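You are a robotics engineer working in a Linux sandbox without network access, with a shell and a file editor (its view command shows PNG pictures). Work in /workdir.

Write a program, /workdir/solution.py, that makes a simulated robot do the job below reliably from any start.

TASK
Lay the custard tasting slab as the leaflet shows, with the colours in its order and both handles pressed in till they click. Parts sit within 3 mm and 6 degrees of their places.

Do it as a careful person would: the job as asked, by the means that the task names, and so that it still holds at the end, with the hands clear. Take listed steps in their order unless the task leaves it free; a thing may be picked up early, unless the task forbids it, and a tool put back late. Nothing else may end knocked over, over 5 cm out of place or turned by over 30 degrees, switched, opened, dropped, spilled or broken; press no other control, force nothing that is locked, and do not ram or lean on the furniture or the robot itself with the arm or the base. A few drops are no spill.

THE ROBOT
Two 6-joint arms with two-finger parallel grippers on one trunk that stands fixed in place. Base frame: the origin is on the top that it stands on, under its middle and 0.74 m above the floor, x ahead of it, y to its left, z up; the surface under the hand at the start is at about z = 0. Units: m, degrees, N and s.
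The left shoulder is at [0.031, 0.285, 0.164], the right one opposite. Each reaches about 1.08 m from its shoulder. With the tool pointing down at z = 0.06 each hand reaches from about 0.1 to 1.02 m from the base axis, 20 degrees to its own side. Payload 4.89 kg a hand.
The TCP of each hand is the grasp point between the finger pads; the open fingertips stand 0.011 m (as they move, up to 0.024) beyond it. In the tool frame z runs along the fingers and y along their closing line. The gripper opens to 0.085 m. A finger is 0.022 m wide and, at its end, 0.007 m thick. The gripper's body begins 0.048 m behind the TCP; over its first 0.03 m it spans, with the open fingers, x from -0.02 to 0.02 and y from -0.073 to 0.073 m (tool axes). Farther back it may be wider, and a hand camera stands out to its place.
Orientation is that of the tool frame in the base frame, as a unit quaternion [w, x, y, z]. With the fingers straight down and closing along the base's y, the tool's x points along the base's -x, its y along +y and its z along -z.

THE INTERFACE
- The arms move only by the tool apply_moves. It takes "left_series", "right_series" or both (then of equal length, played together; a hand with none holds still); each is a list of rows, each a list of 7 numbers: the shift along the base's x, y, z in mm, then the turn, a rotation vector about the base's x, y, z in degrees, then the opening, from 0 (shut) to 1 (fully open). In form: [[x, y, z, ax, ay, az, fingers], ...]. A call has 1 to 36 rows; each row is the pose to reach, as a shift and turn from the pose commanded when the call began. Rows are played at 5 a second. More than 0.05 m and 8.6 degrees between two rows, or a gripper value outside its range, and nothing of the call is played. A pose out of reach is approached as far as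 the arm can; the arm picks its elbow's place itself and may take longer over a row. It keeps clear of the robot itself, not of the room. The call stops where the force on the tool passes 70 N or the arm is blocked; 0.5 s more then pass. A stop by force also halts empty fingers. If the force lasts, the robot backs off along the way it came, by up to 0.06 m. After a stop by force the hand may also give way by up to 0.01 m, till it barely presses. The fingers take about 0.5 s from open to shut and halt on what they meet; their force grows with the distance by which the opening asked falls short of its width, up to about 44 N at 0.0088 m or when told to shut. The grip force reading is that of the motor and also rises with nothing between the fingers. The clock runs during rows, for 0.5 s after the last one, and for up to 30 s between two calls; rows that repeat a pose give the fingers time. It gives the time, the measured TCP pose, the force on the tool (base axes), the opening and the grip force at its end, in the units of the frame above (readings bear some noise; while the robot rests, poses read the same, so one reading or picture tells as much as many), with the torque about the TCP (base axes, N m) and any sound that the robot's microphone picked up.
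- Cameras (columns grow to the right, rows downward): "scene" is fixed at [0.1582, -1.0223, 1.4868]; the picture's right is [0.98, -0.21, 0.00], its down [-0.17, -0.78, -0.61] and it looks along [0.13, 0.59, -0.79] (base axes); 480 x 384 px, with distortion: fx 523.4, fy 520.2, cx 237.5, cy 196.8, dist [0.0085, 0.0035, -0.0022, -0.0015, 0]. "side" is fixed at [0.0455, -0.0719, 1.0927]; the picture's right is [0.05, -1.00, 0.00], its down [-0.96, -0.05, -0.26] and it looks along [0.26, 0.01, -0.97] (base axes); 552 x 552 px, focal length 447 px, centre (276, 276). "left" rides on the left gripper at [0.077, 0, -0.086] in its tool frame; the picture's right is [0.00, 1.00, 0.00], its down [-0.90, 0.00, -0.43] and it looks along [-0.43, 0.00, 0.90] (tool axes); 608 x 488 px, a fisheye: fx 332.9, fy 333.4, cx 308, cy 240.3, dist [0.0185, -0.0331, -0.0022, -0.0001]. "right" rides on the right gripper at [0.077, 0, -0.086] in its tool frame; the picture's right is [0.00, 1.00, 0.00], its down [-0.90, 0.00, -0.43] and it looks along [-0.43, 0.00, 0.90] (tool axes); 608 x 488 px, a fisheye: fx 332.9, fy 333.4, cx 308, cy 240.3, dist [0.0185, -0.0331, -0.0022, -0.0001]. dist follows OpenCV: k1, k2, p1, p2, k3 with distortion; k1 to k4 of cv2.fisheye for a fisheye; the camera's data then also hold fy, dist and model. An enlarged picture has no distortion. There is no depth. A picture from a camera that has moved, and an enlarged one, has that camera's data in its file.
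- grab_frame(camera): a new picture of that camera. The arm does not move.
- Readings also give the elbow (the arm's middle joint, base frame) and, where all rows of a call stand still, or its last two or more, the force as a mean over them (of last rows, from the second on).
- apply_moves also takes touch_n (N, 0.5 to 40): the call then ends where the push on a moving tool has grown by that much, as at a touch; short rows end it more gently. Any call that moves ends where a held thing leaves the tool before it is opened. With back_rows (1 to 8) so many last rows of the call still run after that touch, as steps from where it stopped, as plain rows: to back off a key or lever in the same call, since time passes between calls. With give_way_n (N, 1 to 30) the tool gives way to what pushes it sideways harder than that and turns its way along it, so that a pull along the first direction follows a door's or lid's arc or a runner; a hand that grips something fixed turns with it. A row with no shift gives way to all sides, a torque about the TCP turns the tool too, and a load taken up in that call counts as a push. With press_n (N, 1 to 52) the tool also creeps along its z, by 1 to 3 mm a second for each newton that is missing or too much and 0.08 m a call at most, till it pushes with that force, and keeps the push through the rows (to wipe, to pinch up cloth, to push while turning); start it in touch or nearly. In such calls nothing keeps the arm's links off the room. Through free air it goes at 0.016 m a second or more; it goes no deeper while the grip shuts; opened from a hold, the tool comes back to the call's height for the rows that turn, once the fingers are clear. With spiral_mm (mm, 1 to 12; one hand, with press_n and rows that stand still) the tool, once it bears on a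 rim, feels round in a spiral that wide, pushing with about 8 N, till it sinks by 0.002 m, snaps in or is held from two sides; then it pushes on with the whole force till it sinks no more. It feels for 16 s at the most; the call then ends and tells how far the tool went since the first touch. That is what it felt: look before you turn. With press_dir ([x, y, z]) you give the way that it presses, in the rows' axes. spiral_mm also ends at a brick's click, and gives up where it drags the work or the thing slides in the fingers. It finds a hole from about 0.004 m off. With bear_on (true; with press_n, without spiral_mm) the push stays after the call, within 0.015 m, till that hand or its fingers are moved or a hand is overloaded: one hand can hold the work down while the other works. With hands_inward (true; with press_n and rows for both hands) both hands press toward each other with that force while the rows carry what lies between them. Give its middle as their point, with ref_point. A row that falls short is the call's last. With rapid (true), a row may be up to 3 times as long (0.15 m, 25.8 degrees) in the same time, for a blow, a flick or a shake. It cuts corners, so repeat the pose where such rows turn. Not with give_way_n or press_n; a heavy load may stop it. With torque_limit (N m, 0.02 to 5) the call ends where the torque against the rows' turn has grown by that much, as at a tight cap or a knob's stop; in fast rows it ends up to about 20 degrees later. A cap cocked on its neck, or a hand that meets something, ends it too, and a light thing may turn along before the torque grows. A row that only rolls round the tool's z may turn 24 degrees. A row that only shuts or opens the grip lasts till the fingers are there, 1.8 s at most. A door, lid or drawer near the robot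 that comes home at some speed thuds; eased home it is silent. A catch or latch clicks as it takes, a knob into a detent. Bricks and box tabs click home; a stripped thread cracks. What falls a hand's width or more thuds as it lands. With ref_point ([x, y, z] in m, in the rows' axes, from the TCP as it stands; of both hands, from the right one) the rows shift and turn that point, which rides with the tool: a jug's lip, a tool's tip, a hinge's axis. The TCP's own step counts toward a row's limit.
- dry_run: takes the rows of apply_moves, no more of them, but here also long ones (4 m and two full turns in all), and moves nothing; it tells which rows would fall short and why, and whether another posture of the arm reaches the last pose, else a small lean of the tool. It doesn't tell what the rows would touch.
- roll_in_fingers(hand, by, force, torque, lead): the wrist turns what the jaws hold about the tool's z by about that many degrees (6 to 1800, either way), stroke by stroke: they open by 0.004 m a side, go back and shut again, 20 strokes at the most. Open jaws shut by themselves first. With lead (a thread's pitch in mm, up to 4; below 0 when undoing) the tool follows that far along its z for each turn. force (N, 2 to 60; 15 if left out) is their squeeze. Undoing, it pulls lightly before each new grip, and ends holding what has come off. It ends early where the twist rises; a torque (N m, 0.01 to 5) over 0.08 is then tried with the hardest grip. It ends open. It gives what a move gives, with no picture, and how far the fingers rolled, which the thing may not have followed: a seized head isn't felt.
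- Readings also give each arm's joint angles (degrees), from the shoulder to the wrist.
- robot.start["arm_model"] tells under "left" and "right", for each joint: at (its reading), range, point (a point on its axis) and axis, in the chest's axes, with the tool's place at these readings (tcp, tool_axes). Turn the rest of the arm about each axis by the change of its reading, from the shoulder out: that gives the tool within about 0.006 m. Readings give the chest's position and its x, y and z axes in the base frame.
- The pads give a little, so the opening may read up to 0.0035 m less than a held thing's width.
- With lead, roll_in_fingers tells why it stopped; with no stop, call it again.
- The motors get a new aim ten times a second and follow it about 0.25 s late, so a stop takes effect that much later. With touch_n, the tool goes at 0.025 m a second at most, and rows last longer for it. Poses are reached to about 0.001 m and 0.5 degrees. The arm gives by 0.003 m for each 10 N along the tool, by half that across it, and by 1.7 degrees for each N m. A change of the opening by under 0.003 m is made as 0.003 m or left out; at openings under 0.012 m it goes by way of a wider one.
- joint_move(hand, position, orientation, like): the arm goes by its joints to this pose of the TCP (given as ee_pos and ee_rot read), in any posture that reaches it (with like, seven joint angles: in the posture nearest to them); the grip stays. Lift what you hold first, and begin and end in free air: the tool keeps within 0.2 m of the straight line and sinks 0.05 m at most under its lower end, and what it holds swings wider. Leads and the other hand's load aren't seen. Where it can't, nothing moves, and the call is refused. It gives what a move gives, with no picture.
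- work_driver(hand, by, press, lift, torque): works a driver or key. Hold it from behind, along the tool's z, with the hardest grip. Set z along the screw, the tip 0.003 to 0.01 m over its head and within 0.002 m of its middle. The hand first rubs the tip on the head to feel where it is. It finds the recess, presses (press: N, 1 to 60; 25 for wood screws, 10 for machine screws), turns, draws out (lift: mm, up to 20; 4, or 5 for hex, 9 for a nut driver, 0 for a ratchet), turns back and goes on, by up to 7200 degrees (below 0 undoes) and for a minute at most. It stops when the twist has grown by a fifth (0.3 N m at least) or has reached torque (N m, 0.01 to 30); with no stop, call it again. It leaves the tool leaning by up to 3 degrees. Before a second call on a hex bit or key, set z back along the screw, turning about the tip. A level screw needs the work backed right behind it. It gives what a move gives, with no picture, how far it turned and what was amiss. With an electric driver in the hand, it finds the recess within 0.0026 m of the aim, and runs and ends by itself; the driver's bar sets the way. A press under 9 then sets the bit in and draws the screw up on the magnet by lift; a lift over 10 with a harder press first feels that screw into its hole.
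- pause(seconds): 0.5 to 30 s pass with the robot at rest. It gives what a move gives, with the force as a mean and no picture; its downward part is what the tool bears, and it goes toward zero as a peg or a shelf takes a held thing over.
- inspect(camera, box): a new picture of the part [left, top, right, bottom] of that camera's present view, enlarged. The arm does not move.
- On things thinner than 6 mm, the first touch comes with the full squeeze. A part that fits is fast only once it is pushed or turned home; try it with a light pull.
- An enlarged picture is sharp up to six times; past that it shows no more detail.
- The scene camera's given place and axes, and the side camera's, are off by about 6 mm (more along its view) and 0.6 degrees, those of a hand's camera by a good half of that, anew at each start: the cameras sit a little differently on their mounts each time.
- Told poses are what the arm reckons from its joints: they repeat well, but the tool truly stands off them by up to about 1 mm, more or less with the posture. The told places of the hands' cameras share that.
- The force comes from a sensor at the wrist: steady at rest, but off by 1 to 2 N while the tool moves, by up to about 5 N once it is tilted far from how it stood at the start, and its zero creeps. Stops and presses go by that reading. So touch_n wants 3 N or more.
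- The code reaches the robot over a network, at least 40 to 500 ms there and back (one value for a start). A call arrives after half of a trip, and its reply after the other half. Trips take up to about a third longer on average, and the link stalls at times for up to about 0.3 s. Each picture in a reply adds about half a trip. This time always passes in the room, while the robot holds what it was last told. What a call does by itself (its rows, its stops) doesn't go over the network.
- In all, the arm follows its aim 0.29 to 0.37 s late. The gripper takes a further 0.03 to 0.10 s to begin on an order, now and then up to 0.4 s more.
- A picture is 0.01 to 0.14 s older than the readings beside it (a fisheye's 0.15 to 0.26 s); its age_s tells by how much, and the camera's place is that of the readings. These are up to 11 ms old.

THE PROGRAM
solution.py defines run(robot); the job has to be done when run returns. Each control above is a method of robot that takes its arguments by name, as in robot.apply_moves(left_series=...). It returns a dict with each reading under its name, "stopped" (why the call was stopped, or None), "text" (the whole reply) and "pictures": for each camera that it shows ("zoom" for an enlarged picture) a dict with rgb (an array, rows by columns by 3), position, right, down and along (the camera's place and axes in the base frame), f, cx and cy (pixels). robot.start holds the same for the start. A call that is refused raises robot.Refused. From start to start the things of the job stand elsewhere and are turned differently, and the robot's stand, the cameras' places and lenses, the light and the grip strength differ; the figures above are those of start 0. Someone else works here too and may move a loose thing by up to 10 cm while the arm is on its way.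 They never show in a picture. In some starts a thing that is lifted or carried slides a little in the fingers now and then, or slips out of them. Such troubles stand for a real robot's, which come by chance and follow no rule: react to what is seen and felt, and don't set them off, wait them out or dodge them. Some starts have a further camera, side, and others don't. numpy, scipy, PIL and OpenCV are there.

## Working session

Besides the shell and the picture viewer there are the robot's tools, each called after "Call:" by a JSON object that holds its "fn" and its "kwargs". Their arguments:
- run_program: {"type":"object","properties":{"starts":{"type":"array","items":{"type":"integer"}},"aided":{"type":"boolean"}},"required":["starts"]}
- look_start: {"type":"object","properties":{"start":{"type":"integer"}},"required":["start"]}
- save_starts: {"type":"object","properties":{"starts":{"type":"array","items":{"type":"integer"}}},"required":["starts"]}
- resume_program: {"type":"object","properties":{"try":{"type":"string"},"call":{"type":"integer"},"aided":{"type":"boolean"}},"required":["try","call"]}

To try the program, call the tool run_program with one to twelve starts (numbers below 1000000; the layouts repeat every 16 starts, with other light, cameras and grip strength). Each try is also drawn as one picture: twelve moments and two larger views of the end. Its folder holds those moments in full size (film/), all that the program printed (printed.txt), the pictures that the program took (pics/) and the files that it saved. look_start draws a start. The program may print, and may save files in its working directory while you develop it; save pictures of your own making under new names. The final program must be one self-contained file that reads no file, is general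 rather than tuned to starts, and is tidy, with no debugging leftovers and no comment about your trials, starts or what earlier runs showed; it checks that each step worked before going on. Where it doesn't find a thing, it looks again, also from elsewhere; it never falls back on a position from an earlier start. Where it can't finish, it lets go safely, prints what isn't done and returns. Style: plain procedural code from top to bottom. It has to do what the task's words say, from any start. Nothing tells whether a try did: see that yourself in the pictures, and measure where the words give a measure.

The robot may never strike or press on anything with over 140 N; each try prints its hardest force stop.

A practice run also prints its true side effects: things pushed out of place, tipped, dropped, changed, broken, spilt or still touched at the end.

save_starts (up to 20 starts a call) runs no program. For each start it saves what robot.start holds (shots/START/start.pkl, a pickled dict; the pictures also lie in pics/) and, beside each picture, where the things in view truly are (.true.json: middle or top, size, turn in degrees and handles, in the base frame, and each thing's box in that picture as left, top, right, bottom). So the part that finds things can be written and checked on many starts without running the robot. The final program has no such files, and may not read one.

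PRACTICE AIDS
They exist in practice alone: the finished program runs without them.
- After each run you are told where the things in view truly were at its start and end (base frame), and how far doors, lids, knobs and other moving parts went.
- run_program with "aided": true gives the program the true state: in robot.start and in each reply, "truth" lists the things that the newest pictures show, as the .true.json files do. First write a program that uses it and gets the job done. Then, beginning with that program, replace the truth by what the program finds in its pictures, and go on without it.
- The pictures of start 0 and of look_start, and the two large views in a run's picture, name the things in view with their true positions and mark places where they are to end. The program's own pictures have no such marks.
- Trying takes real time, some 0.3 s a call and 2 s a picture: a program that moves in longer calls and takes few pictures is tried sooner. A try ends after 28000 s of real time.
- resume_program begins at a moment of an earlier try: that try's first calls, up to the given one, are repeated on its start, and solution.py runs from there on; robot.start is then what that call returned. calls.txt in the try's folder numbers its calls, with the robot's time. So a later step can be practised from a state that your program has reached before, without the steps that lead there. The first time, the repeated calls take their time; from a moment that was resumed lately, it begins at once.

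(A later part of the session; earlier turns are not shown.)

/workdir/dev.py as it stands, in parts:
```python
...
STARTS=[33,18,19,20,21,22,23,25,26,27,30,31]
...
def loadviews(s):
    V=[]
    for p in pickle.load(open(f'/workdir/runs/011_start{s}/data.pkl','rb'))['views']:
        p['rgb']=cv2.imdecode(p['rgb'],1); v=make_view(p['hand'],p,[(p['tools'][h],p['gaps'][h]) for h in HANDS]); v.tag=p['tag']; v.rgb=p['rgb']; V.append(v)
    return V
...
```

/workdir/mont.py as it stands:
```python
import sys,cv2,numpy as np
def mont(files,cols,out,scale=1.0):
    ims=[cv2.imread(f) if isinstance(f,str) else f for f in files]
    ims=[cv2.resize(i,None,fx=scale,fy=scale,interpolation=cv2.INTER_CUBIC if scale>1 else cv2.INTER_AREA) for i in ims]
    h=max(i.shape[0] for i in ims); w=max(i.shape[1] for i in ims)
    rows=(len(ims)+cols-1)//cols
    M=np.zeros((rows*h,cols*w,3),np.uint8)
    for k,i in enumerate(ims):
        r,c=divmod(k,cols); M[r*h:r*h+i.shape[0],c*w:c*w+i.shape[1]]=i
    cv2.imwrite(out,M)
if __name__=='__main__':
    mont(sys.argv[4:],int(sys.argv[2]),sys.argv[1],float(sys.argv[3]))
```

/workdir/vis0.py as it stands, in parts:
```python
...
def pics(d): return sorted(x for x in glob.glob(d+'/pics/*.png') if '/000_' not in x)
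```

View /workdir/v/m2.png

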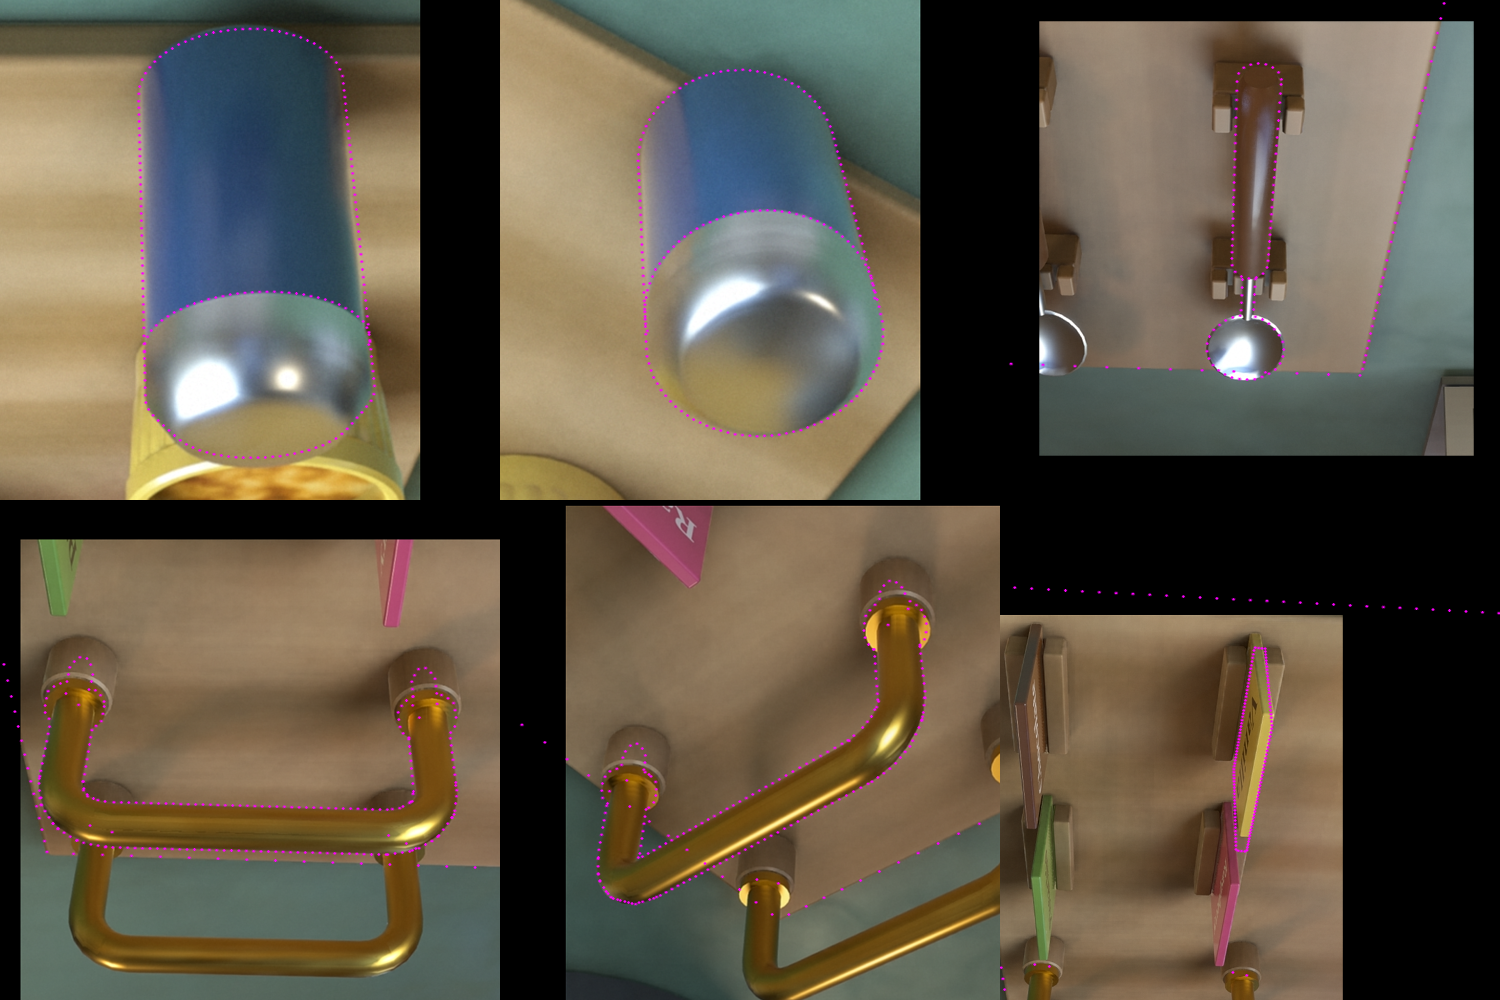

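```bash
cd /workdir && python -c "
from vis0 import *
from mont import mont
P=pics('runs/008_start16')+pics('runs/009_start16')
for i,p in enumerate(P): print(i,p.split('/')[-3][:3],p.split('/')[-1],end='; ')
mont(P[:40],8,'v/m.png',0.33)
"; cat src/t_phys1.py src/t_phys2.py
```

```text
0 008 004_zoom.png; 1 008 009_zoom.png; 2 008 012_zoom.png; 3 008 019_zoom.png; 4 008 022_zoom.png; 5 008 027_zoom.png; 6 008 030_zoom.png; 7 008 037_zoom.png; 8 008 042_zoom.png; 9 008 047_zoom.png; 10 008 050_zoom.png; 11 008 057_zoom.png; 12 008 060_zoom.png; 13 008 065_zoom.png; 14 008 069_zoom.png; 15 008 071_zoom.png; 16 008 073_zoom.png; 17 008 074_zoom.png; 18 008 079_zoom.png; 19 008 080_zoom.png; 20 008 085_zoom.png; 21 008 092_zoom.png; 22 008 095_zoom.png; 23 009 082_zoom.png; 24 009 087_zoom.png; 25 009 093_zoom.png; 26 009 097_zoom.png; 27 009 108_zoom.png; 28 009 112_zoom.png; 29 009 117_zoom.png; 30 009 121_zoom.png; 31 009 123_zoom.png; 32 009 125_zoom.png; 33 009 126_zoom.png; 34 009 131_zoom.png; 35 009 132_zoom.png; 36 009 137_zoom.png; 37 009 144_zoom.png; 38 009 147_zoom.png; S={}
def tool(h):
    r=S['r']; return pose(r[h+'_ee_pos'],Rotation.from_quat(r[h+'_ee_rot'],scalar_first=True).as_matrix())
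def joints(h): return np.delete(S['r'][h+'_joint angles'],2)
def show(r,h):
    for l in r['text'].split('\n'):
        if not l.startswith(('left_','right_','chest','t:','truth')) and len(l)<300: print('   |',l)
def play(h,poses,**kw):
    while poses:
        T0=tool(h); rows=[]
        for T in poses[:36]:
            d,r=difference(T0,T)
            if rows and np.linalg.norm(r)>150: break
            rows.append([*map(float,d*1000),*map(float,r),S[h]/FULL_GAP])
        poses=poses[len(rows):]
        S['r']=r=S['robot'].apply_moves(**{h+'_series':rows},**kw); show(r,h)
        if r['stopped']: print('stopped',r['stopped']); break
    return r
def line(h,T,step=.03,**kw):
    T0=tool(h); d,r=difference(T0,T); n=int(max(np.linalg.norm(d)/step,np.linalg.norm(r)/7))+1
    return play(h,[displaced(T0,d*k/n,r*k/n) for k in range(1,n+1)],**kw)
def travel(h,T,zmin=.16):
    T0=tool(h); q0,q1=joints(h),solve(h,T); n=int(max(np.abs(q1-q0).sum()/8,np.linalg.norm(T0[:3,3]-T[:3,3])/.025))+4
    P=[]
    for t in np.arange(1,n+1)/n:
        A=forward(h,q0+(q1-q0)*t)[0]; A[:3,3]=T0[:3,3]*(1-t)+T[:3,3]*t
        A[2,3]+=max(0,zmin-A[2,3])*min(1,3*t,3-3*t); P.append(A)
    P[-1]=T
    play(h,P); d,r=difference(tool(h),T); print('travel',h,q1.round(),(d*1000).round(1),r.round(1))
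def grip(h,gap):
    S[h]=gap; S['r']=r=S['robot'].apply_moves(**{h+'_series':[[0,0,0,0,0,0,gap/FULL_GAP]]}); show(r,h)
    print('grip',h,gap,r[h+'_grip_width'],r[h+'_finger_force'],r[h+'_contact_force'],r['t'])
def gp(tip,approach,closing,w):
    a,c=unit(np.array(approach,float)),unit(np.array(closing,float)); return pose(np.array(tip)-a*fingertip(w),np.array([cross(c,a),c,a]).T)
def snap(h,box=(158,90,458,390)): return S['robot'].inspect(camera=h,box=list(box))['pictures']['zoom']
def rep(h,name,G=None):
    r=S['r']; print(name,r['t'],r[h+'_ee_pos'],r[h+'_contact_force'],r[h+'_ft_torque'],r[h+'_grip_width'],'' if G is None else ((tool(h)@inverse(G))[:3,3]*1000).round(1))
def place(h,G,D,gap):
    travel(h,shift(z=.05)@D@G); snap(h)
    line(h,shift(z=.004)@D@G); rep(h,'above',G)
    line(h,shift(z=-.025)@D@G,step=.003,touch_n=4); rep(h,'touch',G)
    S['r']=S['robot'].pause(seconds=.5); rep(h,'rest',G)
    grip(h,gap); rep(h,'open',G); line(h,tool(h)@shift(z=-.08)); snap(h)
def pick(h,G,P,gap):
    S[h]=gap; travel(h,P@G@shift(z=-.07)); snap(h); line(h,P@G,touch_n=8); rep(h,'at',G); grip(h,0); line(h,shift(z=.06)@tool(h)); rep(h,'lifted',G); snap(h)
def run(robot):
    S.update(robot=robot,r=robot.start,left=FULL_GAP,right=FULL_GAP)
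    slab=shift(.334,.055,.022)@turn(Z,-91)
    travel('right',shift(.4,-.4,.2)@DOWN)
    G=gp((0,0,.012),-Z,Y,.056)
    pick('left',G,shift(.38,.389,.009)@turn(Z,-45),.08); place('left',G,slab@shift(-.035,-.004,0),.07)
    G=gp((0,0,.016),-Z,Y,.016)
    pick('left',G,shift(.381,.296,.009)@turn(Z,-90),.04); place('left',G,slab@shift(-.035,-.004,.028),.03)
    travel('left',shift(.4,.35,.2)@DOWN)
    G=gp((0,0,.02),-Z,Y,.003)
    pick('right',G,shift(.289,-.184,.009)@turn(Z,-92),.02); place('right',G,slab@shift(-.105,-.064,0),.015)
    P=shift(.443,-.307,.024)@turn(Z,-2)@pose(axes=np.array([-Y,-Z,X]).T)
    G1=gp((0,.008,-.025),Y,X,.009); G2=gp((0,0,-.007),-Z,Y,.009)
    pick('right',G1,P,.025)
    H=pose((.22,0,.14),np.array([X,unit(Y-Z),unit(Y+Z)]).T)
    print(solve('right',H@G1),solve('left',H@G2))
    travel('right',H@G1); S['left']=.028; travel('left',H@G2@shift(z=-.09)); snap('left'); snap('right')
    line('left',H@G2,touch_n=6); rep('left','at',G2); rep('right','giver',G1); snap('left'); snap('right')
    grip('left',0); rep('right','giver',G1); grip('right',.025); rep('left','taker',G2)
    line('right',tool('right')@shift(z=-.07)); snap('left'); snap('right')
    travel('right',shift(.4,-.4,.2)@DOWN)
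    place('left',G2,slab@shift(-.058,.058,.0545),.024)
    travel('left',shift(.25,.11,.13)@turn(Y,-20)@DOWN); snap('left')

def press(h,G,D,f):
    line(h,shift(z=-.01)@tool(h),step=.003,touch_n=f); rep(h,'press %d'%f,G)
def run(robot):
    S.update(robot=robot,r=robot.start,left=FULL_GAP,right=FULL_GAP)
    slab=shift(.334,.055,.022)@turn(Z,-91)
    travel('left',shift(.4,.35,.2)@DOWN)
    travel('right',shift(.4,-.4,.2)@DOWN)
    res=[]
    for k in range(70):
        while True:
            T=pose(rng.uniform([.13,-.55,.03],[.3,-.2,.15]))@turn(unit(np.r_[rng.normal(size=2),0]),rng.uniform(0,35))@DOWN
            q=solve('right',T)
            if q is not None and 146<q[2]<166 and abs(q[5])<160: break
        T0=tool('right'); d,r=difference(T0,T)
        t=robot.dry_run(right_series=[[*map(float,d*1000*f),*map(float,r*f),1] for f in (.2,.4,.6,.8,1)])['text']
        W=forward('right',q)[1]-shoulder('right')
        res.append((np.hypot(*W[4,:2]),q.round(),W[2].round(3),W[4].round(3),'ok' if 'every row' in t else t[t.rfind('row 5'):][:70]))
    for x in sorted(res,key=lambda x:x[0]): print('RR %.3f'%x[0],*x[1:])
    G=turn(Y,0)@gp((0,0,-.009),-Z,X,.009)
    G=turn(X,-15)@G
    P=shift(.259,-.3157,.056)@turn(Z,-92)
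    print(solve('right',P@G))
    pick('right',G,P,.03)
    D=slab@shift(.162,0,.036)
    travel('right',shift(z=.04)@D@G); snap('right',(108,40,508,440))
    line('right',shift(z=.018)@D@G); rep('right','above',G)
    line('right',shift(z=-.01)@D@G,step=.003,touch_n=4); rep('right','touch',G); snap('right',(108,40,508,440))
    for f in (6,8,10,15,20): press('right',G,D,f)
    S['r']=robot.pause(seconds=.5); rep('right','rest',G)
    grip('right',.03); line('right',tool('right')@shift(z=-.08)); snap('right')
    P=shift(.443,-.307,.024)@turn(Z,-2)@pose(axes=np.array([-Y,-Z,X]).T)
    G1=gp((0,.008,-.025),Y,-X,.009); G2=gp((0,0,-.007),-Z,Y,.009)
    pick('right',G1,P,.025)
    H=pose((.22,0,.14),np.array([X,unit(Y-Z),unit(Y+Z)]).T)
    print(solve('right',H@G1),solve('left',H@G2))
    travel('right',H@G1); S['left']=.028; travel('left',H@G2@shift(z=-.09)); snap('left'); snap('right')
    line('left',H@G2,touch_n=6); rep('left','at',G2); rep('right','giver',G1); snap('left'); snap('right')
    grip('left',0); rep('right','giver',G1); grip('right',.025); rep('left','taker',G2)
    line('right',tool('right')@shift(z=-.07)); snap('left'); snap('right')
    travel('right',shift(.4,-.4,.2)@DOWN)
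    place('left',G2,slab@shift(-.058,.058,.0545),.024)
    travel('left',shift(.25,.11,.13)@turn(Y,-20)@DOWN); snap('left')
```

View /workdir/v/m.png

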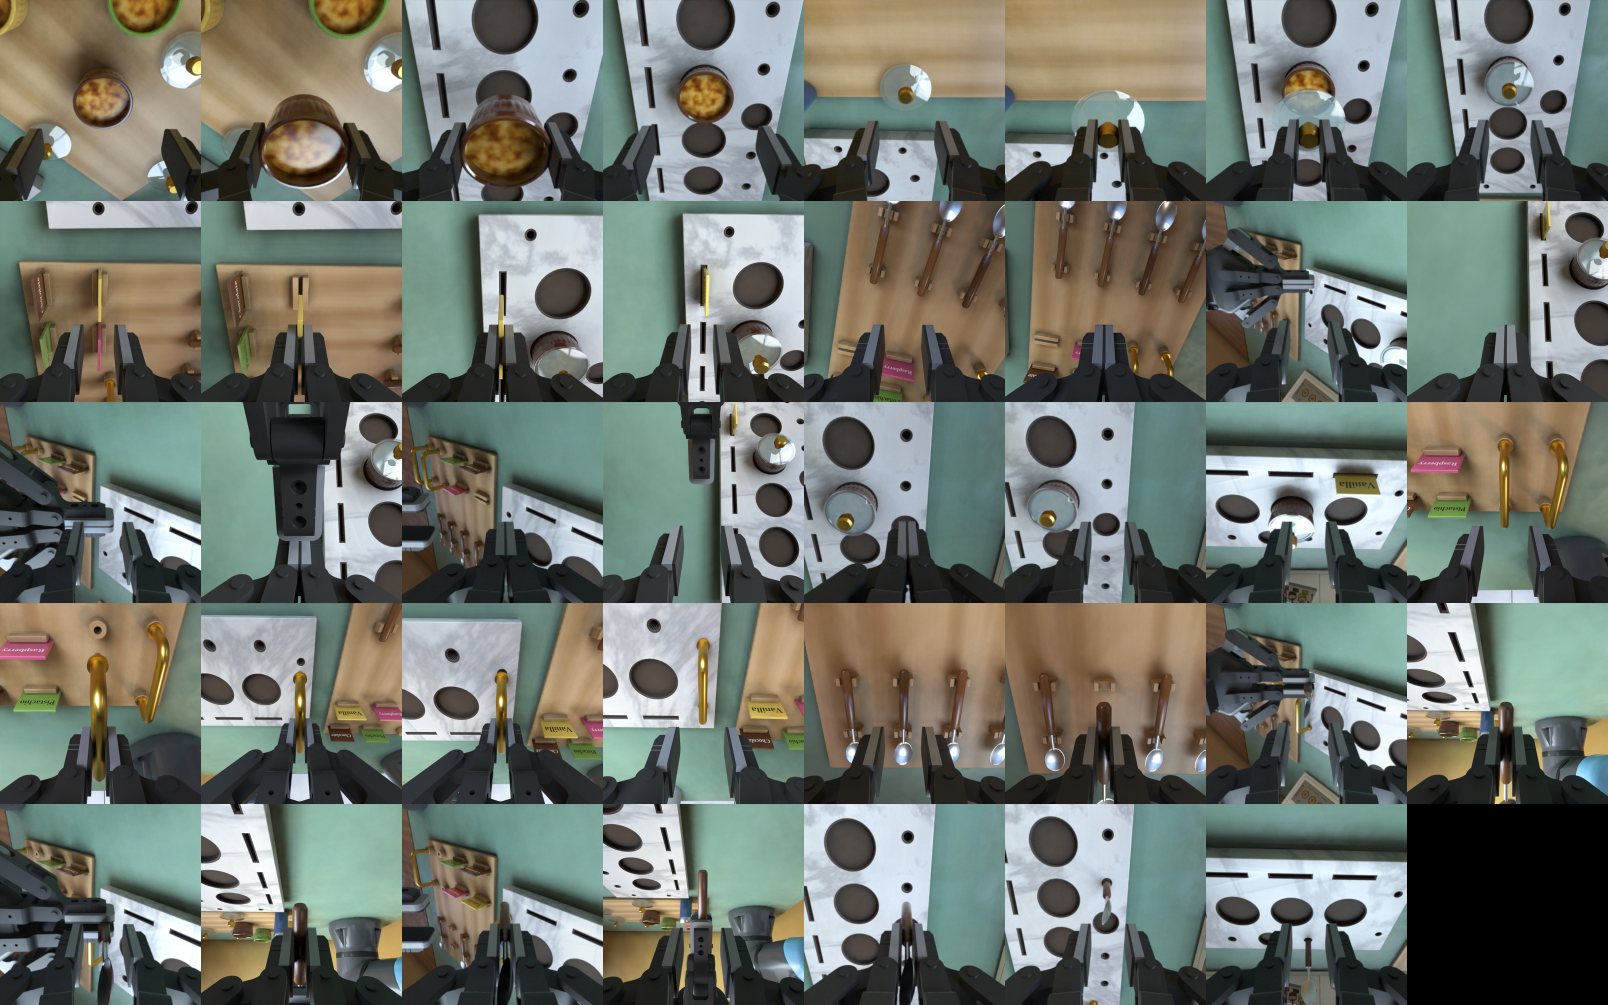

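```bash
cd /workdir && python -c "
from dev import *
ims=[];im2=[]
for s in STARTS:
    V=loadviews(s); ims.append(V[5].rgb[:,:,::-1]); im2.append(V[14].rgb[:,:,::-1])
mont(ims,4,'v/m.png',.72); mont(im2,4,'v/m2.png',.72); print(V[5].rgb.shape,V[5].f)
"
```

```text
(608, 608, 3) 512.0
```

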